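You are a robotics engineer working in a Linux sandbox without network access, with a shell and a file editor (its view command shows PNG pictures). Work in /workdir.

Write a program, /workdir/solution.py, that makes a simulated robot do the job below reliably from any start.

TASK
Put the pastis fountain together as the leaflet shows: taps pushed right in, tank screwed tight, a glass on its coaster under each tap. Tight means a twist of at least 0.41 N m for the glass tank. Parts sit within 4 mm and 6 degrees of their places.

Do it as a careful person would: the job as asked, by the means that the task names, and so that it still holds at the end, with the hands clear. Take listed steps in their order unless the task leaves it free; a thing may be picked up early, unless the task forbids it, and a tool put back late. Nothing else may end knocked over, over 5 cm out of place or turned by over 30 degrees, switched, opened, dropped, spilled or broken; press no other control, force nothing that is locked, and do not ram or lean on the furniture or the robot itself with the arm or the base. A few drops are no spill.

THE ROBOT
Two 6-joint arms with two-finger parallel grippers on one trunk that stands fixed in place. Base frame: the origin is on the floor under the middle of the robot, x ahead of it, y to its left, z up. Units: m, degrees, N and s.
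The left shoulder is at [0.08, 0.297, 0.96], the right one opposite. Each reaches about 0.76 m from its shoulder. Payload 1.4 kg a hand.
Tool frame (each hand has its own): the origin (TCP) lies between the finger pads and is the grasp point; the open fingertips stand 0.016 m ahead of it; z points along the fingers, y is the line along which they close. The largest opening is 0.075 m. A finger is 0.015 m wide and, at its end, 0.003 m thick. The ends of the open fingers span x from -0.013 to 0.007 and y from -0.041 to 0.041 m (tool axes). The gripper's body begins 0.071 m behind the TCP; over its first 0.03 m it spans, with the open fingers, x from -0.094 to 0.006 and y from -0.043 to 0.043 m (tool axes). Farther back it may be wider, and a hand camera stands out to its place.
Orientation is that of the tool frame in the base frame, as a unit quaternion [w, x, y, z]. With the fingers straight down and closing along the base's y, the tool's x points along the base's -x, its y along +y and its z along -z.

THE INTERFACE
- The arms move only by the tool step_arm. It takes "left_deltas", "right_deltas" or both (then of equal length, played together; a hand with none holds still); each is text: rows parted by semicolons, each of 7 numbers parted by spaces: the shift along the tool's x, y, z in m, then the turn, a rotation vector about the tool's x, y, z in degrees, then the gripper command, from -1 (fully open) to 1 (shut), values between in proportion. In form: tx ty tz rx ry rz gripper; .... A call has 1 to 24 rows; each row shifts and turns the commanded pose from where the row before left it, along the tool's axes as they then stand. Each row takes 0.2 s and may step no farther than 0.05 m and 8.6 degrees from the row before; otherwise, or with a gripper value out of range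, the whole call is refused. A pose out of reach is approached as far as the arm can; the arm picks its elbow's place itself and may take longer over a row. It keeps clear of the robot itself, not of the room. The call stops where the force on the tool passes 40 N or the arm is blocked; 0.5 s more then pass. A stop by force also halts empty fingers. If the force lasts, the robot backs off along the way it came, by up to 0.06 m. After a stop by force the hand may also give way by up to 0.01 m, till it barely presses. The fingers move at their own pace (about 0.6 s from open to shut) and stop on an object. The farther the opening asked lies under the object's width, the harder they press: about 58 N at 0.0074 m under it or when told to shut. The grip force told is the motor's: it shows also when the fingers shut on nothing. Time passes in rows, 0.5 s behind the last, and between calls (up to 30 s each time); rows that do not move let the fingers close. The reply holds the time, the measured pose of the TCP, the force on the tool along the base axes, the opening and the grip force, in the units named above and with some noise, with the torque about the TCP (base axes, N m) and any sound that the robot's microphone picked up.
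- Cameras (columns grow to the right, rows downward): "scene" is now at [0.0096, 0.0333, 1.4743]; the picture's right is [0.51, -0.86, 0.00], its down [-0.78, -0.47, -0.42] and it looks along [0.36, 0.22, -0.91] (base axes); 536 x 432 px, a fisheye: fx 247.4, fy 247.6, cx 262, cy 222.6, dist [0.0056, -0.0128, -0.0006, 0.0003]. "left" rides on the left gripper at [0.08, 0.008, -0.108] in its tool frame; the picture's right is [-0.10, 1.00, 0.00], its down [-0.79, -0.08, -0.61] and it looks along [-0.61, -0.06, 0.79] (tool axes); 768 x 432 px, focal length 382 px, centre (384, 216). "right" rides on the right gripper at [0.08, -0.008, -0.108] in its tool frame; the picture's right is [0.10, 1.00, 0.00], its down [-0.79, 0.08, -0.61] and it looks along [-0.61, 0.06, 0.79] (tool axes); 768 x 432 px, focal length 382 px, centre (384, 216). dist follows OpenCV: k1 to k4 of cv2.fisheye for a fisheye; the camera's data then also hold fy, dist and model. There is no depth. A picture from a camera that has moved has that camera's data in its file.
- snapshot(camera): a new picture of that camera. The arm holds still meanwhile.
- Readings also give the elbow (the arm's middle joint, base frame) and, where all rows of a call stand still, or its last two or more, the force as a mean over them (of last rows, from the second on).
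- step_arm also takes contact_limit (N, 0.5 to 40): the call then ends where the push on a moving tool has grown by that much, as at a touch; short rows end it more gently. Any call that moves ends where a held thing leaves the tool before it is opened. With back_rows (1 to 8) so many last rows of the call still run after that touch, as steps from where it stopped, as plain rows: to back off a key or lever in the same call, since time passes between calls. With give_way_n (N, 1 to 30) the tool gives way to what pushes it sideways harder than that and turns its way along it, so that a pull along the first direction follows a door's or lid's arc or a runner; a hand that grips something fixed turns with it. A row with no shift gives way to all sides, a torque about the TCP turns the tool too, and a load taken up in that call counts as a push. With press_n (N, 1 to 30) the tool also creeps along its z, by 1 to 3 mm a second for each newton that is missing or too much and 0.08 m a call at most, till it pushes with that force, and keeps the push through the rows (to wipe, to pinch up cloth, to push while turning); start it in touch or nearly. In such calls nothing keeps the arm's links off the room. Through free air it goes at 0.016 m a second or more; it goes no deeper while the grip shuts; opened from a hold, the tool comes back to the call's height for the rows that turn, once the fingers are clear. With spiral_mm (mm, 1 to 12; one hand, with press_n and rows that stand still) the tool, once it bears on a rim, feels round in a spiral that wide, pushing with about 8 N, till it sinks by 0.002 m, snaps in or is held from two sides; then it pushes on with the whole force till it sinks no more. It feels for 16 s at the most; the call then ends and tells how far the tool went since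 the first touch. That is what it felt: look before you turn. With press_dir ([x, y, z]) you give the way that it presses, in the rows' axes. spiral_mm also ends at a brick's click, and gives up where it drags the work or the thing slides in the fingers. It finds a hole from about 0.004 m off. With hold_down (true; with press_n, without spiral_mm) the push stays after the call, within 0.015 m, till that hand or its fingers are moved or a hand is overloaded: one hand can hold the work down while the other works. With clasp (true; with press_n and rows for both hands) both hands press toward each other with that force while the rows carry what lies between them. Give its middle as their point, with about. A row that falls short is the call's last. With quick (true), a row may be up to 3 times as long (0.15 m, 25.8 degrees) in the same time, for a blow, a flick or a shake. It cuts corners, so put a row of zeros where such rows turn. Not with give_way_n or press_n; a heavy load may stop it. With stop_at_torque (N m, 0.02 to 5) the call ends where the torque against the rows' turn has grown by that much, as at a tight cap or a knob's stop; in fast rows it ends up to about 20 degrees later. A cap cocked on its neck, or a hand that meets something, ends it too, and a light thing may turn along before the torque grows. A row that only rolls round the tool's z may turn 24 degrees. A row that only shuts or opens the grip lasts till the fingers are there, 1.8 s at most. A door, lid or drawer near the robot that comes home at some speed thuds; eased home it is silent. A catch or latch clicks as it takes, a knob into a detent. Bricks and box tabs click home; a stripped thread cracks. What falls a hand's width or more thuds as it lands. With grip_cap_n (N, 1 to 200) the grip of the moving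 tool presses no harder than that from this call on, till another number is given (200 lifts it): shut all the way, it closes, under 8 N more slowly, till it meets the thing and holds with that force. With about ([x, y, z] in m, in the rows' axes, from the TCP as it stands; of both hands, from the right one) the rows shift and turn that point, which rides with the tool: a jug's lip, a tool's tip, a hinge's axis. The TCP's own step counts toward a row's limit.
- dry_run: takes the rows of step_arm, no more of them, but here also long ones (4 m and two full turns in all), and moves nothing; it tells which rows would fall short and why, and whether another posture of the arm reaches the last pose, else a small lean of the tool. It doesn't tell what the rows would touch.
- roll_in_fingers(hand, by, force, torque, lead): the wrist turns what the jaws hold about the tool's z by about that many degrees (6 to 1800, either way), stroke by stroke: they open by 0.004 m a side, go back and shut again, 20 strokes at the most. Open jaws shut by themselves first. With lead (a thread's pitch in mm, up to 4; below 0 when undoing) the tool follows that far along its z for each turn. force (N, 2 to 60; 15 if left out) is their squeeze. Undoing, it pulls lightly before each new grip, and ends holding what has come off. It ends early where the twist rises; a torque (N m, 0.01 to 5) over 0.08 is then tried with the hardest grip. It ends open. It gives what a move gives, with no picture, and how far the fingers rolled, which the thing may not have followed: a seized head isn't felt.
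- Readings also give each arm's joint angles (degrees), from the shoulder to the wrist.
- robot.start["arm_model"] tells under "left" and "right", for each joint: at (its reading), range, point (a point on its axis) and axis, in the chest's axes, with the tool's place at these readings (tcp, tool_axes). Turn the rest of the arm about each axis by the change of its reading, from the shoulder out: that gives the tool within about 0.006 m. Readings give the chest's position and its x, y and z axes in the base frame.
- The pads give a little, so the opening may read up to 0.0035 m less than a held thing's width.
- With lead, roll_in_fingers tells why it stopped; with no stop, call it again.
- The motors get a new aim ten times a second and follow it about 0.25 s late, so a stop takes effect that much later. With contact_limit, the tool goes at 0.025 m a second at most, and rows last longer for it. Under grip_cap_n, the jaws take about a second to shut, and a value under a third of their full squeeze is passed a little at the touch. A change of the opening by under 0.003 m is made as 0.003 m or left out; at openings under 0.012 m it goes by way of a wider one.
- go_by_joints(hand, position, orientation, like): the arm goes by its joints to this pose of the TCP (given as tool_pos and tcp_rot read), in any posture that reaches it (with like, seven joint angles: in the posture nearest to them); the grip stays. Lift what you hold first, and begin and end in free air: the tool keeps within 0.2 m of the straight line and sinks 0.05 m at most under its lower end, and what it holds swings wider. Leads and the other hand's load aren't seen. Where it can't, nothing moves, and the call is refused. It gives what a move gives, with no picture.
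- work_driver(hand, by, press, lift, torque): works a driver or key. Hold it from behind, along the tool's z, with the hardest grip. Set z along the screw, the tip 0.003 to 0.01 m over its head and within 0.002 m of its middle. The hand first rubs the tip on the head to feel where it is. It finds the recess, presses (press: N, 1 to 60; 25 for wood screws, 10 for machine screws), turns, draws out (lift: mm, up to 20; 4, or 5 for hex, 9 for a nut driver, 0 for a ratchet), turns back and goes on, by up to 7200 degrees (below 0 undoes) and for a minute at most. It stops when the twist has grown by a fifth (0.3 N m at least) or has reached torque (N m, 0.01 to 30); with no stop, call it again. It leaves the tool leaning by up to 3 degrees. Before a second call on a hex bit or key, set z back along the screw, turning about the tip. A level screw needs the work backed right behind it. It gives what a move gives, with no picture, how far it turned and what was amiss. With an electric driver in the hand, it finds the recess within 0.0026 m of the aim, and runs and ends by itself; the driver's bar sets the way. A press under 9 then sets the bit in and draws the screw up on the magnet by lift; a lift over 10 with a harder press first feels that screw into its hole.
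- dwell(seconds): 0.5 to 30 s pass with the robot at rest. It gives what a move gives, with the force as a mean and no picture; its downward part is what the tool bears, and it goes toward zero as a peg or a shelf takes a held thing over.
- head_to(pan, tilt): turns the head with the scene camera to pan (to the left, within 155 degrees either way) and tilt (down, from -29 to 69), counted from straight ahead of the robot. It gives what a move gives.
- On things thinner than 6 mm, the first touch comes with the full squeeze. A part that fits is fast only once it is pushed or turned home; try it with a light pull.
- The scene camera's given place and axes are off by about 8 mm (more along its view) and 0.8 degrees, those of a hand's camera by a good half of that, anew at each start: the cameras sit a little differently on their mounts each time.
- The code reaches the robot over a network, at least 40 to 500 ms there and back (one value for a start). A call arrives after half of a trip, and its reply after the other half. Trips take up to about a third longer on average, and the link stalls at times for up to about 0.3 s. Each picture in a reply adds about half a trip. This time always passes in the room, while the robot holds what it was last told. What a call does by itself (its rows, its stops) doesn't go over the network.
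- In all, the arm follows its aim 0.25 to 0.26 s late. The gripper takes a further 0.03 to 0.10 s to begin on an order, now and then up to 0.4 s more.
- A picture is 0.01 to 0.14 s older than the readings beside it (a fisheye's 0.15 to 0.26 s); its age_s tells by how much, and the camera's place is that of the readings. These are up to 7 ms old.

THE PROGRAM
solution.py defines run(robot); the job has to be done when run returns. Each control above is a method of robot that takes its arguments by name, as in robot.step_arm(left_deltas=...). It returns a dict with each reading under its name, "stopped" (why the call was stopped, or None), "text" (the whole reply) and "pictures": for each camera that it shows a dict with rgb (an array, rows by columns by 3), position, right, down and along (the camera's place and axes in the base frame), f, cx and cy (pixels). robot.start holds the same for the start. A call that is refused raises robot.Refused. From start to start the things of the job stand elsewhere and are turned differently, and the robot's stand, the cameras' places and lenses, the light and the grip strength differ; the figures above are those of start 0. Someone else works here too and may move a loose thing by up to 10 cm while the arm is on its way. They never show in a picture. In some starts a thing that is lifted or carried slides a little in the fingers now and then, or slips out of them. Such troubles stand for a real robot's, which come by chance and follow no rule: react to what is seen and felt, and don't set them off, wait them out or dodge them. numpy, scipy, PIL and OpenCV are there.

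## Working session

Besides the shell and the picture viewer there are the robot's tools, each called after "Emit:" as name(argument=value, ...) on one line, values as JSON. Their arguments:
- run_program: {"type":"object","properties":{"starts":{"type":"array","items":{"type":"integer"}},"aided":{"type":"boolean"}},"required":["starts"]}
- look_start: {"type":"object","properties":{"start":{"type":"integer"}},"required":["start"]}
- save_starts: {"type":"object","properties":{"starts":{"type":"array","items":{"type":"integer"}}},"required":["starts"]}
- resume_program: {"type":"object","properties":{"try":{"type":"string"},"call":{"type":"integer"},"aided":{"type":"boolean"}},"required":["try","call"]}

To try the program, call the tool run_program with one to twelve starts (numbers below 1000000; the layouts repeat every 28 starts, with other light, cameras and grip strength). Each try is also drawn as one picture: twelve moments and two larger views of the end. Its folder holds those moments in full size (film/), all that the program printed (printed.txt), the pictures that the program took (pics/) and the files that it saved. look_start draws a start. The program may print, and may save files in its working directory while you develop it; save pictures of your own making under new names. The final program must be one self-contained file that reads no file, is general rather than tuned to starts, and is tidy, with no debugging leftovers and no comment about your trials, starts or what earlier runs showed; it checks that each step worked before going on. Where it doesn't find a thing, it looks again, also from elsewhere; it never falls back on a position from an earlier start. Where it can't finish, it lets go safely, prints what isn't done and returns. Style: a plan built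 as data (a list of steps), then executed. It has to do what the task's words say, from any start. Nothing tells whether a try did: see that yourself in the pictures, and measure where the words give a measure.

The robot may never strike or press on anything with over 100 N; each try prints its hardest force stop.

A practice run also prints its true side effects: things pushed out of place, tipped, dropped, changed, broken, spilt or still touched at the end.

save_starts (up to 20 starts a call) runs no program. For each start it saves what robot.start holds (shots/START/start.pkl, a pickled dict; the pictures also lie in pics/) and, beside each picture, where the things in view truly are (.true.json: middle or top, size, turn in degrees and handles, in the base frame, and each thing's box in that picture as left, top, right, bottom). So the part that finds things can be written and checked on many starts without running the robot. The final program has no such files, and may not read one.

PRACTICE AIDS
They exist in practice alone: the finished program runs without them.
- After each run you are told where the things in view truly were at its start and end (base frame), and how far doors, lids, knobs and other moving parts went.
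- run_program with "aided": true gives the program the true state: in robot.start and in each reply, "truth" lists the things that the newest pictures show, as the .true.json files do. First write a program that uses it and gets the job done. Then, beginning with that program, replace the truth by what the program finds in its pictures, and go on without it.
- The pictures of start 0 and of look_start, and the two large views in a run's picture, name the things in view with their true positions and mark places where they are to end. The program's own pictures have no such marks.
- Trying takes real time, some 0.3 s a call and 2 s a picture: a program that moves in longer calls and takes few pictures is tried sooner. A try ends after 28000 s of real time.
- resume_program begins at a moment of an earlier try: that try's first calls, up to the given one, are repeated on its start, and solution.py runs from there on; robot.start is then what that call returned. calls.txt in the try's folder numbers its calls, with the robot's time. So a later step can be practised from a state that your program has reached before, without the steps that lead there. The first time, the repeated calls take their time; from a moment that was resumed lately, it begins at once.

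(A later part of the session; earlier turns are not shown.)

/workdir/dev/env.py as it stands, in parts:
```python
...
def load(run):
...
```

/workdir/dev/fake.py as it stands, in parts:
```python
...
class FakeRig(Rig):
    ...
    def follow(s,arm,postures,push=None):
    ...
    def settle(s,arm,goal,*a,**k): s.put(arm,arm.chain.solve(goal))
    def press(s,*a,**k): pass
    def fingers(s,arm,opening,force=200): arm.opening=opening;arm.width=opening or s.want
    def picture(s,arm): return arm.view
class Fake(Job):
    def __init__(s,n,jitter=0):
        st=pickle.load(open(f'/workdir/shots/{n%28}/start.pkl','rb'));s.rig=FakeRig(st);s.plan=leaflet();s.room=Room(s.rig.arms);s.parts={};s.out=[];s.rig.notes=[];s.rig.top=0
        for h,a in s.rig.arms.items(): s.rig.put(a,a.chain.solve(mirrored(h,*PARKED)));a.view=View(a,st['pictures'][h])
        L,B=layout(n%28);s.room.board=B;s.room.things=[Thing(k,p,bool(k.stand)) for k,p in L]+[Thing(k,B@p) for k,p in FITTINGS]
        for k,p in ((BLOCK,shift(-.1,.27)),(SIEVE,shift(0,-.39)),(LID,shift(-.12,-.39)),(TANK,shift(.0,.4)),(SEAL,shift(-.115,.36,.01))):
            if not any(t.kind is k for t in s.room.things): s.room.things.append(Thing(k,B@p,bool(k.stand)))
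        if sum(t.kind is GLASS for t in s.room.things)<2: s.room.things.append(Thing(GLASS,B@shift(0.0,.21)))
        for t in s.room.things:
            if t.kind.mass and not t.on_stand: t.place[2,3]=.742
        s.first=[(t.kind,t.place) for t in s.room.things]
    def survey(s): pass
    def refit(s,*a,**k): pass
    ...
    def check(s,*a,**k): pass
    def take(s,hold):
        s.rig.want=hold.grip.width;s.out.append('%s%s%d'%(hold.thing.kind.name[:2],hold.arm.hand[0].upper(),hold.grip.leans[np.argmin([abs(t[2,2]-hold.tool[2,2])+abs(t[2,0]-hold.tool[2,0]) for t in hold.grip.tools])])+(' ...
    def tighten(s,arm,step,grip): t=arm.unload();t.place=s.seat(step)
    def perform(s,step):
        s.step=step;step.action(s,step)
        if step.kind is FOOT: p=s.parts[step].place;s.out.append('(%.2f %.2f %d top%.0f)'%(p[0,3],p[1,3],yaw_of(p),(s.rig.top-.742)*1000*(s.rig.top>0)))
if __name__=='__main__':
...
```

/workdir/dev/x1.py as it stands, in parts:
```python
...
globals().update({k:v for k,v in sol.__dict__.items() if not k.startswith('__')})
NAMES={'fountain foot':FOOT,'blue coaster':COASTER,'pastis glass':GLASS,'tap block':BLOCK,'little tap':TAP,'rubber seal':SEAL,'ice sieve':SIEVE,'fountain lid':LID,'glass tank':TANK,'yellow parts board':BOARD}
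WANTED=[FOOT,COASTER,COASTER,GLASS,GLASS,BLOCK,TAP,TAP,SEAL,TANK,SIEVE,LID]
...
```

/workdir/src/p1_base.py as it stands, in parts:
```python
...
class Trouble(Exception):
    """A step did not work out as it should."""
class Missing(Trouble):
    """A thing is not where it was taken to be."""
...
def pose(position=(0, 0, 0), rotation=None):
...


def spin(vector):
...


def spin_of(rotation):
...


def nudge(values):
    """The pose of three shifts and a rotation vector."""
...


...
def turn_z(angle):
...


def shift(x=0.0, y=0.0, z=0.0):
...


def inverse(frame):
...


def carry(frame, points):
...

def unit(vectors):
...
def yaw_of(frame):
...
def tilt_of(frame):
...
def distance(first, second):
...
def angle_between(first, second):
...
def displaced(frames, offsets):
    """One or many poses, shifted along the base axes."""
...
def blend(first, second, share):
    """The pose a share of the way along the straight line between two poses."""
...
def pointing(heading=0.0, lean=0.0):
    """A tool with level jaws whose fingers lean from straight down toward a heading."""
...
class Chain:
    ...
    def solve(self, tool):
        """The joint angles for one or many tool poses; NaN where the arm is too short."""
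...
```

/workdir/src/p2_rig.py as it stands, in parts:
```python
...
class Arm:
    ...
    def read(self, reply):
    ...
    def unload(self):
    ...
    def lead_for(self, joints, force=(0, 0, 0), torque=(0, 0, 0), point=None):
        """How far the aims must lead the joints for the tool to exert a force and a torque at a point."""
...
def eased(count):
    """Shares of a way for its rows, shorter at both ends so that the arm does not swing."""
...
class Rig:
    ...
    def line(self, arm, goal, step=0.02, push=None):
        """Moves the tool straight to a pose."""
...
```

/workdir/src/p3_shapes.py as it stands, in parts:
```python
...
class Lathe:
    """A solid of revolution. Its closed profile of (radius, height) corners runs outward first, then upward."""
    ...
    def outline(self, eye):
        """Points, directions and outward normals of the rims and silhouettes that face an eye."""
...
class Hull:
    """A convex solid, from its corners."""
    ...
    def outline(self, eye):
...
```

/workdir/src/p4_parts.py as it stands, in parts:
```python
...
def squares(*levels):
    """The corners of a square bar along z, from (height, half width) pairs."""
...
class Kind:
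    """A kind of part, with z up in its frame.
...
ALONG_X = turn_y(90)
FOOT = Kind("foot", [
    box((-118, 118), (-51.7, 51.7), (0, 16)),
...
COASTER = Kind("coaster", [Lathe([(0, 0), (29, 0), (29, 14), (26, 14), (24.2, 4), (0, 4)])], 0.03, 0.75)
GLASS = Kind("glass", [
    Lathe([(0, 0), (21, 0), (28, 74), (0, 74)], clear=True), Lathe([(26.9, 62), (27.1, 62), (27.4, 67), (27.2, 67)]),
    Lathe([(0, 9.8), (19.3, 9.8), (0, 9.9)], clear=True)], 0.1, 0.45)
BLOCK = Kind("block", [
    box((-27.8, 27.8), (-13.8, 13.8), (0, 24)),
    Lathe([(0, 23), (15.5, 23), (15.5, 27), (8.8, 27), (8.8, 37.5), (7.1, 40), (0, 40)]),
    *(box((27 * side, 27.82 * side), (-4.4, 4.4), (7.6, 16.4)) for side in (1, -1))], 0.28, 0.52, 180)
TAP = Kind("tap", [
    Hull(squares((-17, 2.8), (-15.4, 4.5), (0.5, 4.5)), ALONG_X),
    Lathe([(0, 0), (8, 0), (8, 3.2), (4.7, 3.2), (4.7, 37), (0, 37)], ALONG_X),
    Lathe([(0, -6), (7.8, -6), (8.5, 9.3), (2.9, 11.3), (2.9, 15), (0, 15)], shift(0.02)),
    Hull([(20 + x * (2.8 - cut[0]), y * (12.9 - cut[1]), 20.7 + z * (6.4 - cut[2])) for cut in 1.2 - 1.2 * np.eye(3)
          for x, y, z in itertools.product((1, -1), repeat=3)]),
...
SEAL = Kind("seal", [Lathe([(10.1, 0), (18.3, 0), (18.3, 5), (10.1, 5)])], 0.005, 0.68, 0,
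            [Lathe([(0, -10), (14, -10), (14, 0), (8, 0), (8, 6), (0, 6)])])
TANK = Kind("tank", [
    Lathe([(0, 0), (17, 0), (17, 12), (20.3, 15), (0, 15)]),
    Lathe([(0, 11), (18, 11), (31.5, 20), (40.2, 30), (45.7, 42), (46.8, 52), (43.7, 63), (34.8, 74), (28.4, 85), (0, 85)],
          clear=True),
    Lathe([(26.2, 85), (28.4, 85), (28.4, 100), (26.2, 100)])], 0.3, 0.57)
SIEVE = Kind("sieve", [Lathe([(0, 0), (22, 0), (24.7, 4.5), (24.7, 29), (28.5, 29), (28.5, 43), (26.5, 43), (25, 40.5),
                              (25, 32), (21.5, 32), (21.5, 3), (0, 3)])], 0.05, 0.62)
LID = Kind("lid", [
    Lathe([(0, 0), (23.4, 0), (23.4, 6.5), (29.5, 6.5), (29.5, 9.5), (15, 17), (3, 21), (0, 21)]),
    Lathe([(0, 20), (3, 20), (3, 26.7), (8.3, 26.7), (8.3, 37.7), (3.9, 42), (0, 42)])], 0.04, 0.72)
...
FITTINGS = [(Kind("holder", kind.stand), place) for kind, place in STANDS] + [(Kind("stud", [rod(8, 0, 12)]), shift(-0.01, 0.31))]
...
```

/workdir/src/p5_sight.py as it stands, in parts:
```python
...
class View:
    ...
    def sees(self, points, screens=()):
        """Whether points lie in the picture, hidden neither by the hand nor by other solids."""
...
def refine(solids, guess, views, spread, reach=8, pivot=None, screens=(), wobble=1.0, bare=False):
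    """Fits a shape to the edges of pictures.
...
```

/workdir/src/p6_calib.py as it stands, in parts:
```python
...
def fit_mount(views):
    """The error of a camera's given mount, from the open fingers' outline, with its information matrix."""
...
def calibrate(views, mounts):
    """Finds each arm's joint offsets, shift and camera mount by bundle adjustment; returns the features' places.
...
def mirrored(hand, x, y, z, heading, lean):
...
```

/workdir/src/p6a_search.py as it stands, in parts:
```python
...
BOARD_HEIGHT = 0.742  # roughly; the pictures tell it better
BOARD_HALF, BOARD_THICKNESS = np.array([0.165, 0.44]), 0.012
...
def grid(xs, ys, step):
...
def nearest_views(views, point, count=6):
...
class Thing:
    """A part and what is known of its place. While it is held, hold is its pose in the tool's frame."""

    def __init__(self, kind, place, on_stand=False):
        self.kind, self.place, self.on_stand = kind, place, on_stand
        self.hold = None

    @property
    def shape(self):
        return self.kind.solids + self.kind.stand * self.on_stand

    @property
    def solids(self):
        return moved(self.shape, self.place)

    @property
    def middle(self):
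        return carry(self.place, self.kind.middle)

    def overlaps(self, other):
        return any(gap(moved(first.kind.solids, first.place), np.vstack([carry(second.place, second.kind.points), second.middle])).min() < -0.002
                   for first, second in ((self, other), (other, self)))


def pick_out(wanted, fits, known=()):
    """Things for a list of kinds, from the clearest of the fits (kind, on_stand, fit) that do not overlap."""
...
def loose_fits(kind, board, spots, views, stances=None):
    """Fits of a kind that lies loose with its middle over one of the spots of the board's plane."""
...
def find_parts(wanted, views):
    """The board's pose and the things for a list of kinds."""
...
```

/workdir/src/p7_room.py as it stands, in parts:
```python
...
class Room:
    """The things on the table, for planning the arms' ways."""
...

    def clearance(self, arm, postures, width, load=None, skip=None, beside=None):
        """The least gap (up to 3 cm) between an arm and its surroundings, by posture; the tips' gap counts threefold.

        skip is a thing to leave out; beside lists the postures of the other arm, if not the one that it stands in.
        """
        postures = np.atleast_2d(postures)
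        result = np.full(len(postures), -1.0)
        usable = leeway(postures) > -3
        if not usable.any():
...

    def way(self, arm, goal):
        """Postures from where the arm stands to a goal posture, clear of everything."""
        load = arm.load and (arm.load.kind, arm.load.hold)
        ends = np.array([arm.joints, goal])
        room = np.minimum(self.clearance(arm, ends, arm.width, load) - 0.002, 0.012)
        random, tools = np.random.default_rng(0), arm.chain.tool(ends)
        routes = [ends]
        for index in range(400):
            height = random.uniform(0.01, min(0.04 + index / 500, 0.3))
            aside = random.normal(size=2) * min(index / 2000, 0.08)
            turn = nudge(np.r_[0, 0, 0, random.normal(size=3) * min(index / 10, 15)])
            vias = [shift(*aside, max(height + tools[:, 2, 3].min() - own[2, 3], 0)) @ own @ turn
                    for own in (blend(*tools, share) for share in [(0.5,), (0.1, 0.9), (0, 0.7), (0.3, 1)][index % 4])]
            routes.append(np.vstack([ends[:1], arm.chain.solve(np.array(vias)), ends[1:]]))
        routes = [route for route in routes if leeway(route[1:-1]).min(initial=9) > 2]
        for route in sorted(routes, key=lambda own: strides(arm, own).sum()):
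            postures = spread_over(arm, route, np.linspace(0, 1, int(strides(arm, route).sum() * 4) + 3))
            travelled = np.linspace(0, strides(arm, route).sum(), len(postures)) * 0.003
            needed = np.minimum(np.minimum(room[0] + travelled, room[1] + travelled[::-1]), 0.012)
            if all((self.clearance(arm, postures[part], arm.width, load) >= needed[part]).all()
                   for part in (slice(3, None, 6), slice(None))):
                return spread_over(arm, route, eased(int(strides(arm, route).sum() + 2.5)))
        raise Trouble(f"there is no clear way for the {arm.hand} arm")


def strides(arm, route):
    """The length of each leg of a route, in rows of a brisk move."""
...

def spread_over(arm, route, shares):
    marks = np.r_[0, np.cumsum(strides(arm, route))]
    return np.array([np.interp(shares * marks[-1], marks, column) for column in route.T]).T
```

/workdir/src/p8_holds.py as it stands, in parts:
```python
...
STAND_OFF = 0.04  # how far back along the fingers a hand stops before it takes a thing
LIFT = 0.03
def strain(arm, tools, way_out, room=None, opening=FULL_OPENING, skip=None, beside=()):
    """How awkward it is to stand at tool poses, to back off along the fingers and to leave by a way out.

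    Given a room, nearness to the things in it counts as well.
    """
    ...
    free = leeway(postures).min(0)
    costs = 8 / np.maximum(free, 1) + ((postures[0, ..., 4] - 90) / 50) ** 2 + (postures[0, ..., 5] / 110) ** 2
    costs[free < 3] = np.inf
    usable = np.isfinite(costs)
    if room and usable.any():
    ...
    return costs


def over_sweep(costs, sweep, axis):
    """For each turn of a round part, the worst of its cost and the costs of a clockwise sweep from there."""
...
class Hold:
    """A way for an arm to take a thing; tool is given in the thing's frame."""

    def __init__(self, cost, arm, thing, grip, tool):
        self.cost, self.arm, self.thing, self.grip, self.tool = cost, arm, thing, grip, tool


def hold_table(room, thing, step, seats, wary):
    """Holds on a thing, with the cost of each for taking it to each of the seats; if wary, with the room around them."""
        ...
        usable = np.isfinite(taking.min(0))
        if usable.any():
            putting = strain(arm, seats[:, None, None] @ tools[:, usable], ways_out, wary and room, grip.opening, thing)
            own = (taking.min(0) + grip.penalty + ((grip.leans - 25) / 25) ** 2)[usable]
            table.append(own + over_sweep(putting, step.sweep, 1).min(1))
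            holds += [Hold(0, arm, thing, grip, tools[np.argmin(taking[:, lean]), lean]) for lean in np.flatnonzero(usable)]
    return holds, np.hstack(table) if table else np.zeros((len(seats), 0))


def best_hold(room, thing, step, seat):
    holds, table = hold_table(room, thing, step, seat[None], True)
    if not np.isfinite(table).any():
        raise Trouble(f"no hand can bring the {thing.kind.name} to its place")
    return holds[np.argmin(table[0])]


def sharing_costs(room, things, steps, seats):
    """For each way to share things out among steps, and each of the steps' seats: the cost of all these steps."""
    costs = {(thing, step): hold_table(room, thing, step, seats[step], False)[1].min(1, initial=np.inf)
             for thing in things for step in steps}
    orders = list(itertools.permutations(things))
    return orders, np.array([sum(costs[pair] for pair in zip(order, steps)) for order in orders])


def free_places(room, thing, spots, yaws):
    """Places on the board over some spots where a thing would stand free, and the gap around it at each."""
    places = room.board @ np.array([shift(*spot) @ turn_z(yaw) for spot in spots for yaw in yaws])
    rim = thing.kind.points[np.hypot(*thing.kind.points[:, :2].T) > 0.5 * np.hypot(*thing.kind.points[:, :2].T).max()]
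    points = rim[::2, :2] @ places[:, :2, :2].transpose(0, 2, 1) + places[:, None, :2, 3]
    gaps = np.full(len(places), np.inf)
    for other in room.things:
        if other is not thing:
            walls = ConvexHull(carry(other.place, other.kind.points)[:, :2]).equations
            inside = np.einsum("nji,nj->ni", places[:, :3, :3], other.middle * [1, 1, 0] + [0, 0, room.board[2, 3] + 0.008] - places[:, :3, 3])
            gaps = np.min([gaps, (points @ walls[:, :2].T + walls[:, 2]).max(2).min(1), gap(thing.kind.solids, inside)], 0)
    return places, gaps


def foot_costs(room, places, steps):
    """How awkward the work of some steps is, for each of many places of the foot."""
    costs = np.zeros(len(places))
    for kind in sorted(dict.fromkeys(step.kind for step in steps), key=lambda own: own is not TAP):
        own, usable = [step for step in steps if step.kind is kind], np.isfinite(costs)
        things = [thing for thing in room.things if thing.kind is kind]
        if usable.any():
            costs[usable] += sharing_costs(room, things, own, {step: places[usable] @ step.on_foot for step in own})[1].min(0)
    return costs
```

View /workdir/dev/a.png

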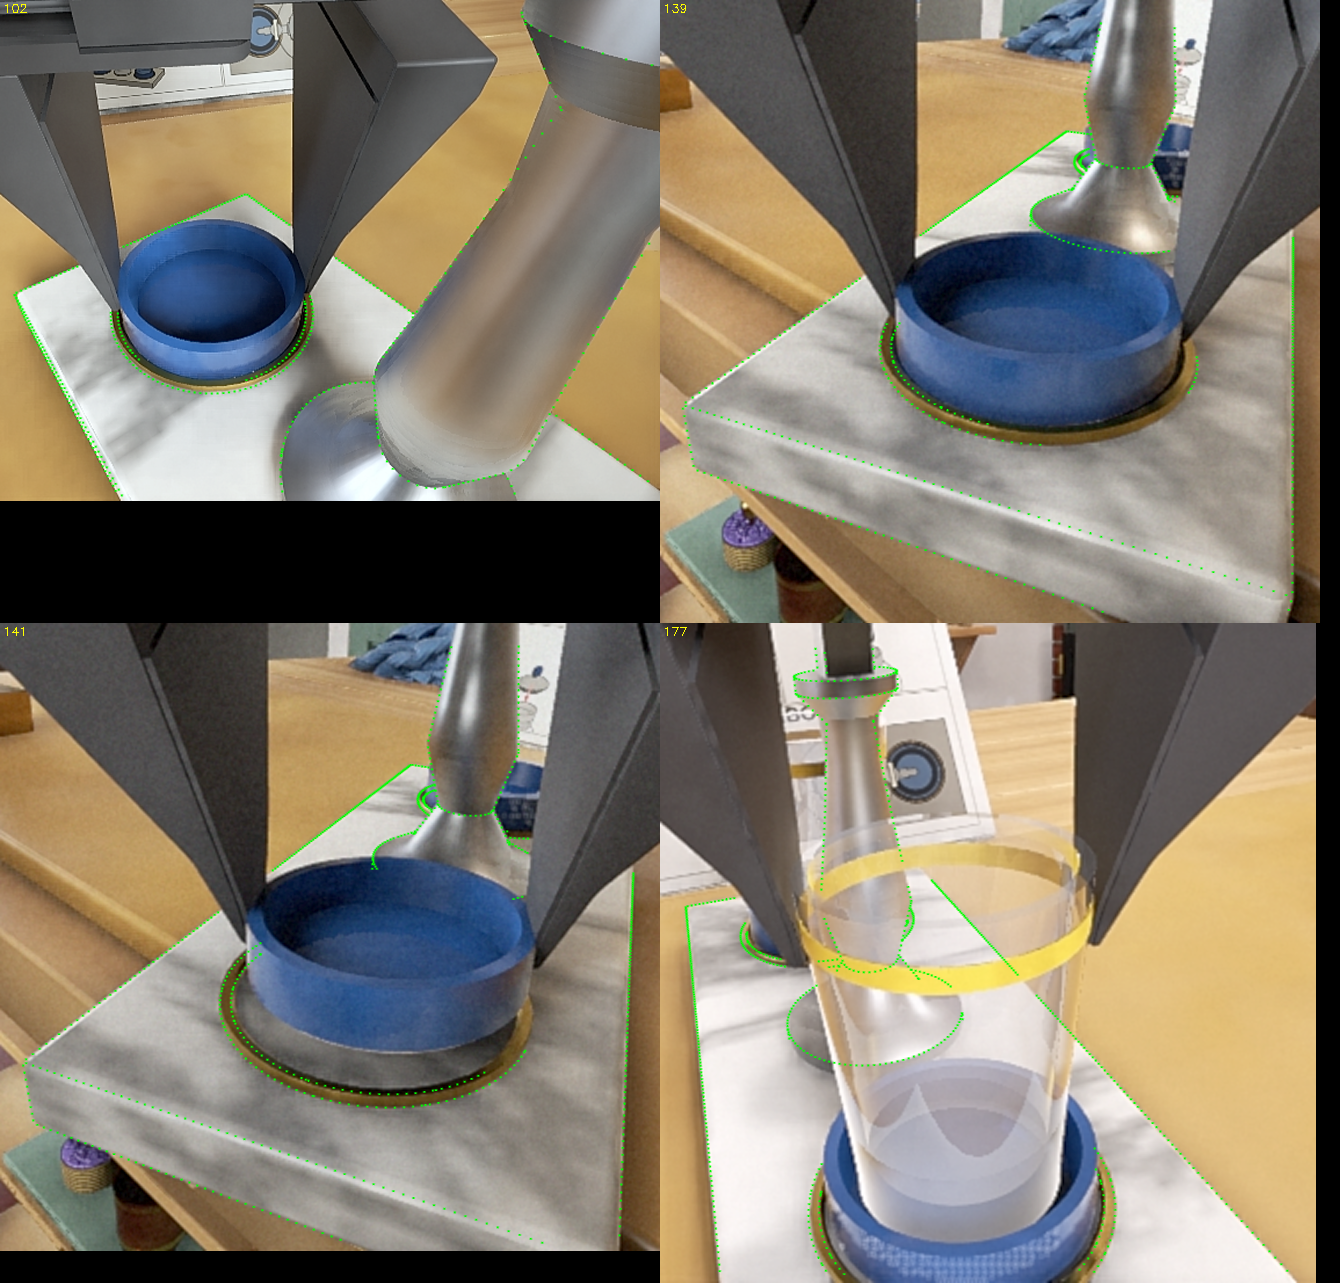

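```bash
cd /workdir && python3 - <<'E'
p='src/p4_parts.py';s=open(p).read()
a=s.index('FOOT = Kind(');b=s.index('GLASS = Kind(')
s=s[:a]+'''RING = [(32 + 1.1 * np.cos(angle), 18.5 + 1.1 * np.sin(angle)) for angle in np.radians(range(-30, 211, 30))]
FOOT = Kind("foot", [
    box((-100, 100), (-35, 35), (0, 3)), box((-117.2, 117.2), (-51.7, 51.7), (2.3, 17)),
    Lathe([(0, 18), (26.3, 18), (26.3, 21.5), (15.1, 28), (8, 39.7), (0, 39.7)]),
    Lathe([(0, 38.4), (7.7, 38.4), (12.9, 57.4), (8.9, 85), (6, 110.1), (0, 110.1)]),
    Lathe([(0, 109.1), (5.6, 109.1), (13, 117.9), (13, 122), (0, 122)]),
    Hull(squares((121, 6), (136.7, 6), (139, 4.5))), Lathe(RING, shift(-0.072)), Lathe(RING, shift(0.072))], 1.15, 0.6, 180)
COASTER = Kind("coaster", [rod(24, 0, 1), Lathe([(0, 0.8), (29, 0.8), (29, 14), (26, 14), (24.2, 4), (0, 4)])], 0.03, 0.75)
'''+s[b:]
open(p,'w').write(s)

p='src/p7_room.py';s=open(p).read()
a=s.index('    def way(');b=s.index('        routes = [route for route in routes')
s=s[:a]+'''    def way(self, arm, ends, width, load=None):
        """Postures from one of two end postures to the other, clear of everything."""
        room = np.minimum(self.clearance(arm, ends, width, load) - 0.002, 0.012)
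        random, tools = np.random.default_rng(0), arm.chain.tool(ends)
        routes = [ends]
        for index in range(400):
            height = random.uniform(0.01, min(0.04 + index / 500, 0.3))
            aside = random.normal(size=2) * min(index / 2000, 0.08)
            turn = nudge(np.r_[0, 0, 0, random.normal(size=3) * min(index / 10, 15)])
            vias = [shift(*aside, max(height + tools[:, 2, 3].min() - own[2, 3], 0)) @ own @ turn
                    for own in (blend(*tools, share) for share in [(0.5,), (0.1, 0.9), (0, 0.7), (0.3, 1)][index % 4])]
            routes.append(np.vstack([ends[:1], arm.chain.solve(np.array(vias)), ends[1:]]))
'''+s[b:]
s=s.replace("self.clearance(arm, postures[part], arm.width, load)","self.clearance(arm, postures[part], width, load)")
s=s.replace('''        for route in sorted(routes, key=lambda own: strides(arm, own).sum()):''','''        for route in sorted(routes, key=lambda own: strides(arm, own).sum() + 60 * bool(load) * height_of(arm, own)):''')
s=s.replace('''def spread_over(''','''def height_of(arm, route):
    """How far the tool rises on a route over the lower of its ends."""
    heights = arm.chain.tool(route)[:, 2, 3]
    return heights.max() - heights[[0, -1]].min()


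def spread_over(''')
s=s.replace('''    def clearance(''','''    def copy(self):
        """A room of its own, to try things out in."""
        room = copy.copy(self)
        room.things = [copy.copy(thing) for thing in self.things]
        return room

    def all_of(self, kind):
        return [thing for thing in self.things if thing.kind is kind]

    def clearance(''')
open(p,'w').write(s)

p='src/p8_holds.py';s=open(p).read()
s=s.replace('''    costs[free < 3] = np.inf
''','''    costs += (np.maximum(60 - postures[0, ..., 2], 0) / 20) ** 2
    costs[free < 3] = np.inf
''')
s=s.replace('''    def __init__(self, cost, arm, thing, grip, tool):
        self.cost, self.arm, self.thing, self.grip, self.tool = cost, arm, thing, grip, tool''','''    def __init__(self, arm, thing, grip, tool):
        self.arm, self.thing, self.grip, self.tool = arm, thing, grip, tool''')
s=s.replace("Hold(0, arm,","Hold(arm,")
a=s.index('def best_hold(');b=s.index('def sharing_costs(')
s=s[:a]+'''def best_hold(room, thing, step, seat):
    """The easiest hold for taking a thing to a seat, and its cost."""
    holds, table = hold_table(room, thing, step, seat[None], True)
    if not np.isfinite(table).any():
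        raise Trouble(f"no hand can bring the {thing.kind.name} to its place")
    return holds[np.argmin(table[0])], table.min()


def best_turn(room, arm, load, opening, step, seat):
    """The turn on its seat in which a load (kind, hold) is easiest to put there."""
    kind, hold = load
    costs = strain(arm, seat @ kind.turns @ inverse(hold), seat[:3, :3] @ step.out * step.hover, room, opening)
    costs = over_sweep(costs, step.sweep, 0)
    if not np.isfinite(costs.min()):
        raise Trouble(f"the {kind.name} cannot be put in its place as it is held")
    return kind.turns[np.argmin(costs)]


'''+s[b:]
s=s.replace('''def free_places(''','''def best_part(room, things, steps, foot):
    """Of like things, the one for the first of their steps that leaves the least trouble in all."""
    if len(things) == 1:
        return things[0]
    orders, costs = sharing_costs(room, things, steps, {step: (foot @ step.on_foot)[None] for step in steps})
    return orders[np.argmin(costs)][0]


def free_places(''')
s=s.replace('''        things = [thing for thing in room.things if thing.kind is kind]
        if usable.any():
            costs[usable] += sharing_costs(room, things, own, {step: places[usable] @ step.on_foot for step in own})[1].min(0)
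    return costs''','''        if usable.any():
            seats = {step: places[usable] @ step.on_foot for step in own}
            costs[usable] += sharing_costs(room, room.all_of(kind), own, seats)[1].min(0)
    return costs


def overhang(room, places):
    """How far the foot would stand out over the board's edge at each of many places."""
    corners = (inverse(room.board) @ places)[:, :2] @ np.insert(FOOT.solids[1].corners, 3, 1, axis=1).T
    return np.maximum(abs(corners).max(2) - BOARD_HALF, 0).max(1)


def rehearse(room, plan, place):
    """The cost of the whole plan with the foot stood at a place (None: left as it is), each part in the way of the next."""
    room, cost = room.copy(), 0.0
    foot, fitted = room.all_of(FOOT)[0], []
    try:
        if place is not None:
            hold, cost = best_hold(room, foot, plan[0], place)
            load, foot.hold = (FOOT, inverse(hold.tool)), inverse(hold.tool)
            turn = best_turn(room, hold.arm, load, hold.grip.opening, plan[0], place)
            ends = hold.arm.chain.solve(shift(z=LIFT) @ np.array([foot.place, place @ turn]) @ hold.tool)
            cost = 2 + cost / 2 + 60 * height_of(hold.arm, room.way(hold.arm, ends, hold.grip.width, load))
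            foot.place, foot.hold = place, None
        for index, step in enumerate(plan[1:], 1):
            things = [thing for thing in room.all_of(step.kind) if thing not in fitted]
            thing = best_part(room, things, [own for own in plan[index:] if own.kind is step.kind], foot.place)
            cost += best_hold(room, thing, step, foot.place @ step.on_foot)[1]
            thing.place, thing.on_stand = foot.place @ step.on_foot, False
            fitted.append(thing)
    except Trouble:
        return np.inf
    return cost + 150 * overhang(room, foot.place[None])[0]


def foot_place(room, plan):
    """The place where the foot serves the plan best; None if that is where it stands."""
    foot = room.all_of(FOOT)[0]
    places, gaps = free_places(room, foot, grid((-0.09, 0.08), (-0.18, 0.19), 0.015), range(-90, 90, 10))
    places, gaps = places[gaps > 0.01], gaps[gaps > 0.01]
    costs = foot_costs(room, places, plan[1:]) + 0.02 / gaps + 150 * overhang(room, places)
    places, costs = places[np.isfinite(costs)], costs[np.isfinite(costs)]
    costs += 2 + hold_table(room, foot, plan[0], places, False)[1].min(1, initial=np.inf) / 2
    trials = [(rehearse(room, plan, None), None)]
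    while len(trials) < 40 and costs.min(initial=np.inf) < min(cost for cost, _ in trials) - 0.4 * len(trials):
        place = places[np.argmin(costs)]
        trials.append((rehearse(room, plan, place), place))
        costs[np.linalg.norm((places - place)[:, :2] @ [0.1, 0, 0, 1], axis=1) < 0.025] = np.inf
    cost, place = min(trials, key=lambda own: own[0])
    if not np.isfinite(cost):
        raise Trouble("there is no place for the foot where the hands can do every step")
    return place''')
open(p,'w').write(s)

p='src/p6a_search.py';s=open(p).read()
s=s.replace('''    """A part and what is known of its place. While it is held, hold is its pose in the tool's frame."""''','''    """A part and what is known of its place. While it is held, hold is its pose in the tool's frame, in a grip."""''')
s=s.replace('''        self.hold = None
''','''        self.hold, self.grip, self.clarity = None, None, kind.clarity
''')
open(p,'w').write(s)
E
cat > src/p9_job.py <<'E'


# ---------------------------------------------------------------- looking and handling

TIGHT = 0.72  # N m to screw the tank to, well over the 0.41 asked for
PITCH = 0.0025


class Workman:
    """The skills that the steps are made of."""

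    def __init__(self, robot):
        self.rig = Rig(robot)
        self.room = Room(self.rig.arms)

    # moving about

    def other(self, arm):
        return self.rig.arms[OTHER[arm.hand]]

    def move(self, arm, tool):
        ends = np.array([arm.joints, arm.chain.solve(tool)])
        self.rig.follow(arm, self.room.way(arm, ends, arm.width, arm.load and (arm.load.kind, arm.load.hold)))

    def park(self, arm):
        parked = mirrored(arm.hand, *PARKED)
        if arm.load:
            parked = pose(parked[:3, 3], spin([0, 0, yaw_of(parked) - yaw_of(arm.tool)]) @ arm.tool[:3, :3])
        if distance(arm.tool, parked) > 0.03:
            self.move(arm, parked)

    # looking

    def survey(self, kinds, change):
        """Looks over the table with both hands from changed outlooks, calibrates the arms and finds the parts."""
        views = []
        for arm in self.rig.arms.values():
            self.rig.line(self.other(arm), mirrored(OTHER[arm.hand], *PARKED), 0.03)
            for outlook in SURVEY:
                self.rig.line(arm, mirrored(arm.hand, *np.add(outlook, change)), 0.03)
                views.append(self.rig.picture(arm))
        self.rig.line(arm, mirrored(arm.hand, *PARKED), 0.03)
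        calibrate(views, {hand: fit_mount([view for view in views if view.arm.hand == hand]) for hand in HANDS})
        self.room.board, things = find_parts(kinds, views)
        self.room.things = things + [Thing(kind, self.room.board @ place) for kind, place in FITTINGS]

    def screens(self, thing):
        return [solid for other in self.room.things if other is not thing and other.kind.mass
                and np.linalg.norm(other.middle - thing.middle) < 0.2 for solid in other.solids]

    def refit(self, thing, view, doubt=0.003, slant=0.7):
        """Corrects the place of a thing that stands still from a picture."""
        guess, pivot = thing.place, pose(thing.middle)
        if tilt_of(inverse(self.room.board) @ guess) < 4:
            guess = pivot @ pose(rotation=spin(np.degrees(np.cross(guess[:3, 2], self.room.board[:3, 2])))) @ inverse(pivot) @ guess
        else:
            slant = 3
        fit = refine(thing.shape, guess, [view], [doubt, doubt, doubt * 0.6, slant, slant, 2], 16, pivot, self.screens(thing))
        if fit.support < 0.6 * thing.clarity:
            raise Missing(thing)
        thing.place = fit.place

    def refit_load(self, arm, view, widen=1):
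        """Corrects the pose of the thing in a hand from a picture."""
        thing = arm.load
        spread = [0.002, 0.0005, 0.002, 1.5, 4, 2] if view.arm is arm else [0.002, 0.002, 0.002, 2, 3, 2]
        fit = refine(thing.shape, thing.place, [view], np.multiply(spread, widen), 14 * widen, arm.tool @ thing.grip.pad,
                     self.screens(thing))
        if fit.support < 0.75 * thing.clarity and widen == 1:
            return self.refit_load(arm, view, 3)
        if fit.support < 0.45 * thing.clarity:
            raise Trouble(f"the {thing.kind.name} does not show in the hand")
        thing.place, thing.hold = fit.place, inverse(arm.tool) @ fit.place

    def watch(self, arm, thing, beside=()):
        """Brings a hand's camera to where it shows a thing from the side, clear of some postures of the other arm."""
        tools = np.array([shift(*thing.middle) @ turn_z(SIDE[arm.hand] * -heading) @ shift(-back, 0, 0.035) @ pointing(0, lean)
                          for heading in range(0, 136, 15) for back in (0.11, 0.14) for lean in (25, 35, 45)])
        costs = strain(arm, tools, 0, self.room, beside=beside)
        view = copy.copy(arm.view)
        for index in np.flatnonzero(np.isfinite(costs)):
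            view.camera, view.width = tools[index] @ arm.mount, FULL_OPENING
            points = carry(thing.place, outline(thing.shape, carry(inverse(thing.place), view.eye))[0])
            costs[index] += 6 * (1 - view.sees(points, self.screens(thing)).mean()) + 2 * abs(unit(view.eye - thing.middle)[0])
        if not np.isfinite(costs.min()):
            raise Trouble(f"the {thing.kind.name} cannot be seen from the side")
        self.rig.fingers(arm, FULL_OPENING)
        self.move(arm, tools[np.argmin(costs)])

    def overlook(self, point, heading):
        """A picture of a point from well above it, by a free hand that points roughly along a heading; None if none can."""
        choices = np.array(list(itertools.product(range(-60, 61, 20), (-10, 5, 20, 35), (0.2, 0.26, 0.32))))
        tools = np.array([pose(point) @ pointing(heading + turn, lean) @ shift(0.44 * back + 0.03, 0, -back)
                          for turn, lean, back in choices])
        own = abs(choices[:, 0]) / 20 + 20 * choices[:, 2] + np.where(tools[:, 2, 3] < BOARD_HEIGHT + 0.175, np.inf, 0)
        arms = [arm for arm in self.rig.arms.values() if arm.load is None]
        costs = np.array([own + strain(arm, tools, 0, self.room) for arm in arms])
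        if not np.isfinite(costs).any():
            return None
        arm, tool = arms[costs.min(1).argmin()], tools[costs.min(0).argmin()]
        self.park(self.other(arm))
        self.move(arm, tool)
        return self.rig.picture(arm)

    def find(self, thing):
        """Looks for a thing that was missed: where it was, near there, then all over the board."""
        board, kind = self.room.board, thing.kind
        others = [own for own in self.room.things if own is not thing and own.hold is None]
        last = carry(inverse(board), thing.middle) * [1, 1, 0]
        spots = grid((-0.25, 0.22), (-0.55, 0.55), 0.005)
        spots = spots[gap([solid for own in others for solid in own.solids], carry(board, np.insert(spots, 2, 0.005, axis=1))) > 0]
        around = [last + [x, y, 0] for x, y in ((-0.07, 0.07), (0.07, 0.07), (0.07, -0.07), (-0.07, -0.07))]
        everywhere = np.insert(grid((-0.08, 0.09), (-0.42, 0.43), 0.14), 2, 0, axis=1)
        views = []
        for points, reach in (([last] * 3, 0.13), (around, 0.2), (everywhere, 1.0)):
            taken = [self.overlook(carry(board, point), heading) for point, heading in zip(points, itertools.cycle((-55, 0, 55)))]
            views += filter(None, taken)
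            fit = refine(thing.shape, thing.place, nearest_views(views, thing.middle), [0.003] * 3 + [2] * 3, 10,
                         pose(thing.middle), self.screens(thing))
            if fit.support > 0.7 * thing.clarity:
                thing.place, thing.clarity = fit.place, 0.8 * thing.clarity
                return
            near = spots[np.linalg.norm(spots - last[:2], axis=1) < reach]
            for found in pick_out([kind], loose_fits(kind, board, near, views), others):
                thing.place, thing.on_stand = found.place, False
                return
        raise Trouble(f"the {kind.name} cannot be found")

    # handling

    def grasp(self, hold):
        arm, thing, grip = hold.arm, hold.thing, hold.grip
        self.park(self.other(arm))
        self.rig.fingers(arm, grip.opening)
        for turn in range(3):
            short = thing.place @ hold.tool @ shift(z=-STAND_OFF)
            if turn == 0 or distance(arm.tool, short) > 0.006:
                self.move(arm, short)
                self.refit(thing, self.rig.picture(arm))
        goal = thing.place @ hold.tool
        self.rig.line(arm, goal, 0.015)
        self.rig.settle(arm, goal, goal[:3, 1], tolerance=0.0011)
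        if distance(arm.tool, goal) < 0.004:
            self.rig.fingers(arm, 0, grip.force)
        if not -0.005 < arm.width - grip.width < 0.003:
            self.release(arm, grip)
            raise Missing(thing)
        off = inverse(arm.tool) @ goal
        arm.load, thing.grip, thing.on_stand = thing, grip, False
        thing.hold = shift(off[0, 3], 0, off[2, 3]) @ inverse(hold.tool)

    def take(self, hold, way_out):
        self.grasp(hold)
        self.rig.line(hold.arm, displaced(hold.arm.tool, way_out), 0.012)
        self.refit_load(hold.arm, self.rig.picture(hold.arm))

    def release(self, arm, grip):
        if arm.load:
            arm.unload()
        self.rig.fingers(arm, grip.opening)
        self.rig.line(arm, arm.tool @ shift(z=-STAND_OFF), 0.015)

    def lower(self, arm, goal, way_out, force):
        """Moves the tool to a pose against a way out, or until its load is stopped; presses there and eases off."""
        for _ in range(8):
            left = (arm.tool - goal)[:3, 3] @ way_out
            self.rig.line(arm, displaced(goal, way_out * max(left - 0.013, -0.0012)), 0.005, push=0)
            if not 0.0005 < (arm.tool - goal)[:3, 3] @ way_out < left - 0.001:
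                break
        self.rig.press(arm, -force * way_out, arm.load.place[:3, 3])
        self.rig.press(arm)

    def turn_for(self, arm, step, seat):
        return best_turn(self.room, arm, (arm.load.kind, arm.load.hold), arm.load.grip.opening, step, seat)

    def set_down(self, arm, place):
        """Stands the thing in a hand on the board."""
        thing = arm.load
        place = place @ self.turn_for(arm, ON_BOARD, place)
        self.move(arm, shift(z=LIFT) @ place @ inverse(thing.hold))
        self.refit_load(arm, self.rig.picture(arm))
        self.lower(arm, place @ inverse(thing.hold), UP, 1.0)
        self.release(arm, thing.grip)
        self.refit(thing, self.rig.picture(arm), 0.005)

    def set_aside(self, arm):
        """Stands the thing in a hand on a free spot of the board nearby."""
        thing = arm.load
        places, gaps = free_places(self.room, thing, grid((-0.12, 0.13), (-0.4, 0.41), 0.02), [yaw_of(thing.place)])
        places = displaced(places, -thing.kind.points[:, 2].min() * UP)
        tools = places[:, None] @ thing.kind.turns @ inverse(thing.hold)
        costs = strain(arm, tools, LIFT * UP, self.room, thing.grip.opening).min(1) + 0.1 / np.maximum(gaps, 1e-6)
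        costs += 5 * np.linalg.norm(places[:, :3, 3] - thing.middle, axis=1) + np.where(gaps < 0.01, np.inf, 0)
        if not np.isfinite(costs.min()):
            raise Trouble(f"there is no free spot for the {thing.kind.name}")
        self.set_down(arm, places[np.argmin(costs)])

    def tighten(self, arm, step, seat):
        """Turns the part in a hand clockwise on its seat, stroke by stroke, until it resists with the torque wanted."""
        first, grip = arm.tool, arm.load.grip
        axis = pose(carry(first, grip.pad[:3, 3]), seat[:3, :3])
        thread = max((inverse(seat) @ arm.load.place)[2, 3], 0)
        thing, turned, angle, twist = arm.unload(), 0, 0, 0

        def posture(angle):
            sunk = min(turned * PITCH / 360, thread)
            return arm.chain.solve(axis @ shift(z=-sunk) @ turn_z(-angle) @ inverse(axis) @ first)

        while twist < TIGHT:
            if turned > 360 * (step.thread / PITCH + 2.5):
                raise Trouble(f"the thread of the {thing.kind.name} does not take")
            if angle > step.sweep - 6:
                self.rig.press(arm)
                self.rig.fingers(arm, grip.width + 0.012)
                self.rig.follow(arm, [posture(angle * (1 - share)) for share in eased(14)])
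                self.rig.fingers(arm, 0, grip.force)
                angle = 0
            snug = twist > 0.25
            if snug:
                self.rig.fingers(arm, 0)
            way = [posture(angle + more) for more in ((3,) if snug else (4, 8, 12))]
            before = arm.joints
            self.rig.follow(arm, way, arm.lead_for(way[-1], -step.force * UP, -twist * snug * UP, axis[:3, 3]))
            twist = -arm.twist(way[-1] - before, axis)
            gained = -spin_of(arm.tool @ inverse(first))[2] - angle
            angle, turned = angle + gained, turned + gained
        self.rig.press(arm)
        thing.place = seat


# ---------------------------------------------------------------- the job

class Step:
    """A step of the leaflet: a part goes on a seat, which is given in the frame of an earlier step's part.

    The part enters against the direction out, over a depth, and is pressed home with a force in N.
    A screwed part ends lower by the length of its thread, and its hand has to be free to sweep some degrees.
    """

    def __init__(self, name, action, kind, base=None, seat=np.eye(4), depth=0.0, force=2.0, out=UP, thread=0.0, sweep=0):
        self.name, self.action, self.kind, self.base, self.seat = name, action, kind, base, seat
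        self.depth, self.force, self.out, self.thread, self.sweep = depth, force, np.array(out, float), thread, sweep
        self.hover = depth + thread + 0.02
        self.on_foot = base.on_foot @ seat if base else seat


ON_BOARD = Step("anything on the board", None, None)


class Job(Workman):
    """Carries out the steps of a plan."""

    def __init__(self, robot, plan):
        super().__init__(robot)
        self.plan, self.done = plan, []
        self.parts = {}  # the thing that was chosen for each step

    def seat(self, step):
        return self.parts[step.base].place @ step.seat

    def way_out(self, step):
        return self.seat(step)[:3, :3] @ step.out

    def offset(self, step):
        """How far a step's part is out of its seat, aside of it and turned from it."""
        error = inverse(self.seat(step)) @ self.parts[step].place
        out = error[:3, 3] @ step.out
        turned = min(angle_between(error, turn) for turn in step.kind.turns) if step.kind.period else tilt_of(error)
        return out, np.linalg.norm(error[:3, 3] - out * step.out), turned

    def at_seat(self, step):
        out, aside, _ = self.offset(step)
        return -0.006 < out < step.hover and aside < 0.012

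    def check(self, step, view):
        """Raises unless a picture shows a step's part in its seat."""
        thing = self.parts[step]
        self.refit(self.parts[step.base], view, 0.002)
        self.refit(thing, view, 0.002, 2)
        out, aside, turned = self.offset(step)
        if out > 0.002 or aside > 0.003 or turned > 4.5:
            raise Trouble(f"the {step.kind.name} is not in its seat")
        if thing.kind.period:
            thing.place = min(thing.place @ thing.kind.turns, key=lambda own: angle_between(own, self.seat(step)))

    def choose(self, step):
        """The hold on the part for a step."""
        if step not in self.parts:
            steps = [own for own in self.plan if own.kind is step.kind and own not in self.parts]
            things = [thing for thing in self.room.all_of(step.kind) if thing not in self.parts.values()]
            self.parts[step] = best_part(self.room, things, steps, self.parts[self.plan[0]].place)
        return best_hold(self.room, self.parts[step], step, self.seat(step))[0]

    def fetch(self, step):
        """Gets a step's part into a hand, and returns that arm."""
        for arm in self.rig.arms.values():
            if arm.load and arm.load is self.parts.get(step):
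                self.park(self.other(arm))
                return arm
        self.free_hands()
        hold = self.choose(step)
        self.take(hold, self.way_out(step) * step.hover if self.at_seat(step) else LIFT * UP)
        return hold.arm

    def free_hands(self):
        for arm in self.rig.arms.values():
            if arm.load:
                self.set_aside(arm)

    def insert(self, arm, step, turn, watcher):
        """Puts the thing in a hand on its seat, as a watching hand's camera guides it, and keeps hold of it."""
        thing, base = arm.load, self.parts[step.base]

        def tool_at(out):
            return self.seat(step) @ shift(*step.out * (step.thread + out)) @ turn @ inverse(thing.hold)

        def look():
            view = self.rig.picture(watcher)
            self.refit_load(arm, view)
            self.refit(base, view)

        self.move(arm, tool_at(step.depth + 0.02))
        look()
        self.rig.line(arm, tool_at(step.depth + 0.0055), 0.01)
        for slack in (0.0015, 0.002, 0.0025, 0.0025, 0.003):
            for _ in range(3):
                self.rig.settle(arm, tool_at(step.depth + 0.005), self.way_out(step), thing.hold[:3, 3])
                look()
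                if self.offset(step)[1] < 0.0012:
                    break
            self.lower(arm, tool_at(0), self.way_out(step), step.force)
            look()
            out, aside, _ = self.offset(step)
            if out - step.thread < 0.002 and aside < slack:
                return
            self.rig.line(arm, tool_at(step.depth + 0.006), 0.008)
        raise Trouble(f"the {thing.kind.name} does not go into its seat")

    # the actions of the plan

    def stand(self, step):
        """Stands the foot where the hands can do the later steps."""
        self.free_hands()
        foot = self.parts[step] = self.room.all_of(FOOT)[0]
        place = foot_place(self.room, self.plan)
        if place is not None:
            hold = best_hold(self.room, foot, step, place)[0]
            self.take(hold, LIFT * UP)
            self.set_down(hold.arm, place)

    def fit(self, step):
        """Takes a part and puts it on its seat."""
        arm = self.fetch(step)
        self.insert(arm, step, self.turn_for(arm, step, self.seat(step)), arm)
        self.release(arm, arm.load.grip)
        self.check(step, self.rig.picture(arm))

    def screw(self, step):
        """Takes the tank, sets it on the thread and turns it tight while the other hand's camera watches."""
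        arm = self.fetch(step)
        watcher, thing = self.other(arm), arm.load
        turn = self.turn_for(arm, step, self.seat(step))
        sweep = [self.seat(step) @ turn @ turn_z(-share * step.sweep) @ inverse(thing.hold) for share in (0, 0.5, 1)]
        self.watch(watcher, self.parts[step.base], arm.chain.solve(np.array(sweep)))
        self.insert(arm, step, turn, watcher)
        self.tighten(arm, step, self.seat(step))
        self.release(arm, thing.grip)
        self.check(step, self.rig.picture(watcher))

    # running the plan

    def perform(self, step):
        step.action(self, step)
        self.done.append(step)

    def recover(self, trouble):
        """Gets the hands clear and the things' places right again after a step went wrong."""
        for arm in self.rig.arms.values():
            if arm.load is None:
                self.rig.fingers(arm, max(arm.opening, min(arm.width + 0.012, FULL_OPENING)))
            self.park(arm)
        if isinstance(trouble, Missing):
            self.find(trouble.thing)

    def run(self):
        self.survey([step.kind for step in self.plan], np.zeros(5))
        for step in self.plan:
            for _ in range(4):
                if step not in self.done:
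                    try:
                        self.perform(step)
                    except Trouble as trouble:
                        self.recover(trouble)
            if step not in self.done:
                raise Trouble("gave up")
        for arm in self.rig.arms.values():
            self.park(arm)


def leaflet():
    """The steps of the leaflet, in its order."""
    foot = Step("foot", Job.stand, FOOT)
    coasters = [Step(f"{name} coaster", Job.fit, COASTER, foot, shift(x, 0, 0.018), depth=0.001)
                for name, x in (("first", 0.072), ("second", -0.072))]
    glasses = [Step(f"{name} glass", Job.fit, GLASS, coaster, shift(z=0.004), depth=0.01)
               for name, coaster in zip(("first", "second"), coasters)]
    block = Step("tap block", Job.fit, BLOCK, foot, shift(z=0.122), depth=0.017, force=3)
    taps = [Step(f"{name} tap", Job.fit, TAP, block, turn_z(yaw) @ shift(0.028, 0, 0.012), depth=0.017, force=8, out=(1, 0, 0))
            for name, yaw in (("first", 0), ("second", 180))]
    seal = Step("seal", Job.fit, SEAL, block, shift(z=0.027), depth=0.013)
    tank = Step("tank", Job.screw, TANK, block, shift(z=0.0314), depth=0.003, thread=0.0075, sweep=75)
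    sieve = Step("sieve", Job.fit, SIEVE, tank, shift(z=0.071), depth=0.029)
    lid = Step("lid", Job.fit, LID, sieve, shift(z=0.0365), depth=0.0065)
    return [foot, *coasters, *glasses, block, *taps, seal, tank, sieve, lid]


def run(robot):
    Job(robot, leaflet()).run()
E
python3 - <<'E'
p='/workdir/dev/fake.py';s=open(p).read()
s=s.replace("s.parts={};s.out=[]","s.parts={};s.done=[];s.out=[]")
s=s.replace("def survey(s): pass","def survey(s,*a): pass\n    def recover(s,t): raise t")
s=s.replace("def take(s,hold):","def take(s,hold,w):").replace("super().take(hold)","super().take(hold,w)")
s=s.replace("s.step=step;step.action(s,step)","s.step=step;step.action(s,step);s.done.append(step)")
s=s.replace("""s.out.append('(%.2f %.2f %d top%.0f)'%(p[0,3],p[1,3],yaw_of(p),(s.rig.top-.742)*1000*(s.rig.top>0)))""","""s.out.append('(%.2f %.2f %d top%.0f oh%.0f %.0fs)'%(p[0,3],p[1,3],yaw_of(p),(s.rig.top-.742)*1000*(s.rig.top>0),1000*overhang(s.room,p[None])[0],time.time()-t0))""")
open(p,'w').write(s)
E
cd dev; (OMP_NUM_THREADS=1 timeout 560 python3 fake.py "range(0,28,2)" > /tmp/f0 2>&1 &  OMP_NUM_THREADS=1 timeout 560 python3 fake.py "range(1,28,2)" > /tmp/f1 2>&1; wait); cat /tmp/f0 /tmp/f1 | sort -n
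```

```text
0 20s 412 foL20 (0.51 0.10 10 top30 oh4 16s) coL20 coL30 glL30 glR30 blL20 taR36/3  FAIL second tap: no hand can bring the tap to its place
1 24s 839 foL30/1 (0.49 0.14 -120 top30 oh0 15s) coR30 coL10 glR30 glL20 blL20 taL52/2 taR36/3 seL20 taL30 siR52 liL52  
2 25s 723 foL20/1 (0.47 0.15 180 top30 oh0 17s) coL30 coL20 glL30 glL30 blL20 taL28 taL36/2 seL20 taL30 siR52 liL38  
3 31s 829 foR30 (0.43 0.03 80 top30 oh0 22s) coL30 coR30 glL30 glR30 blL20 taR28/2 taR20 seL20 taL30 siL38 liR38  
4 26s 685 (0.50 0.12 -1 top-0 oh0 16s) coL20 coL30 glL30 glL30 blL20 taL36 taL28/2 seL20 taL30 siR52 liL45  
5 35s 825 foL30 (0.44 0.06 -160 top30 oh0 25s) coR30 coL10 glR30 glL20 blL20 taR20/3 taL44/2 seL20 taL30 siR38 liR38  
6 29s 742 (0.48 0.11 -2 top-0 oh0 19s) coL20 coL30 glL30 glR30 blL20/1 taL36/2 taR44/3 seL30 taL30 siR52 liR52  
7 39s 798 foL20/1 (0.45 0.12 29 top30 oh0 29s) coL10 coR30 glL20 glR30 blL20 taL28/2 taL20 seL20 taL30 siR45 liL45  
8 21s 802 foL30/1 (0.48 0.13 -179 top44 oh27 11s) coL30 coL20 glR38 glL30 blL20 taR44/3 taL44/2 seL20 taL30 siR52 liR52  
9 16s 399 foL38/1 (0.54 0.09 -140 top61 oh0 11s) coR38 coL20 glR30 glL30 blL30  FAIL first tap: no hand can bring the tap to its place
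10 33s 824 foL30/1 (0.47 0.13 50 top30 oh0 23s) coL10 coR30 glL20 glR30 blL20 taL36/2 taR28/3 seL20 taL30 siR52 liL38  
11 25s 403 foL30 (0.49 0.06 0 top30 oh27 20s) coL20 coL30 glL30 glR38 blL30 taR28/3  FAIL second tap: no hand can bring the tap to its place
12 23s 871 foR52 (0.48 -0.05 70 top47 oh14 13s) coL30 coR30 glL30 glR20 blL30 taR28/2 taR20 seL30 taL45 siR38 liR38  
13 8s 0   FAIL foot: there is no place for the foot where the hands can do every step
14 26s 491 foR45 (0.51 0.08 39 top-0 oh3 20s) coL20 coR38 glL30 glR30 blL20 taR28/3  FAIL second tap: no hand can bring the tap to its place
15 13s 0   FAIL foot: there is no place for the foot where the hands can do every step
16 44s 836 foL20 (0.45 0.12 -150 top33 oh0 32s) coR30 coL10 glR30 glL20 blL10 taL20/2 taR28/3 seL20 taL30 siR45 liL38  
17 24s 656 (0.49 0.12 -2 top-0 oh6 14s) coL20 coL30 glL30 glL30 blL20 taL28/2 taL44 seL20 taL30 siR52 liL52  
18 32s 857 foR30/1 (0.49 -0.03 149 top30 oh0 20s) coL30 coR20 glL20 glR30 blL30/1 taR28/3 taR28 seL30 taL45 siR38 liR38  
19 17s 398 foL30 (0.50 0.12 -170 top-0 oh19 12s) coL30 coL20 glR30 glL30 blL20 taR36/3  FAIL second tap: no hand can bring the tap to its place
20 25s 809 foL30 (0.51 0.11 180 top32 oh12 14s) coL30 coL20 glR30 glL30 blL38 taR44/3 taL36/2 seL30 taL38 siR52 liR52  
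21 36s 795 foL30/1 (0.43 0.01 -111 top31 oh0 24s) coR30 coL10 glR30 glL30 blL20 taR20 taR28/2 seL20 taL30 siR38 liR38  
22 21s 811 foL30 (0.51 0.12 -170 top-0 oh49 10s) coL30 coL20 glR38 glL30 blL30 taR36/3 taL36/2 seL30 taL38 siR52 liL52  
23 36s 837 foL30/1 (0.46 0.01 -100 top-0 oh0 21s) coR30 coL30 glR30 glL30 blL30 taR20 taR36/2 seL20 taL38 siR38 liL38  
24 31s 611 (0.51 0.19 7 top-0 oh0 20s) coL20 coL30 glL30 glL30 blL20 taL36/2 taL28 seL30 taL30 siL45 liL45  
25 44s 852 foL30/1 (0.42 -0.02 -80 top30 oh0 32s) coR30 coL30 glR30 glL30 blL20 taR20/2 taR20 seL20 taL38 siR30 liR30  
26 36s 775 foL30/1 (0.45 0.16 -120 top-0 oh0 25s) coR30 coL10 glR30 glL20 blL20 taL36 taL20/2 seL20 taL30 siL45 liR52  
27 35s 652 (0.54 0.23 -115 top-0 oh0 23s) coL10 coL10 glL30 glL20 blL30 taL28 taL36/2 seL30 taL38 siL38 liL38  
```

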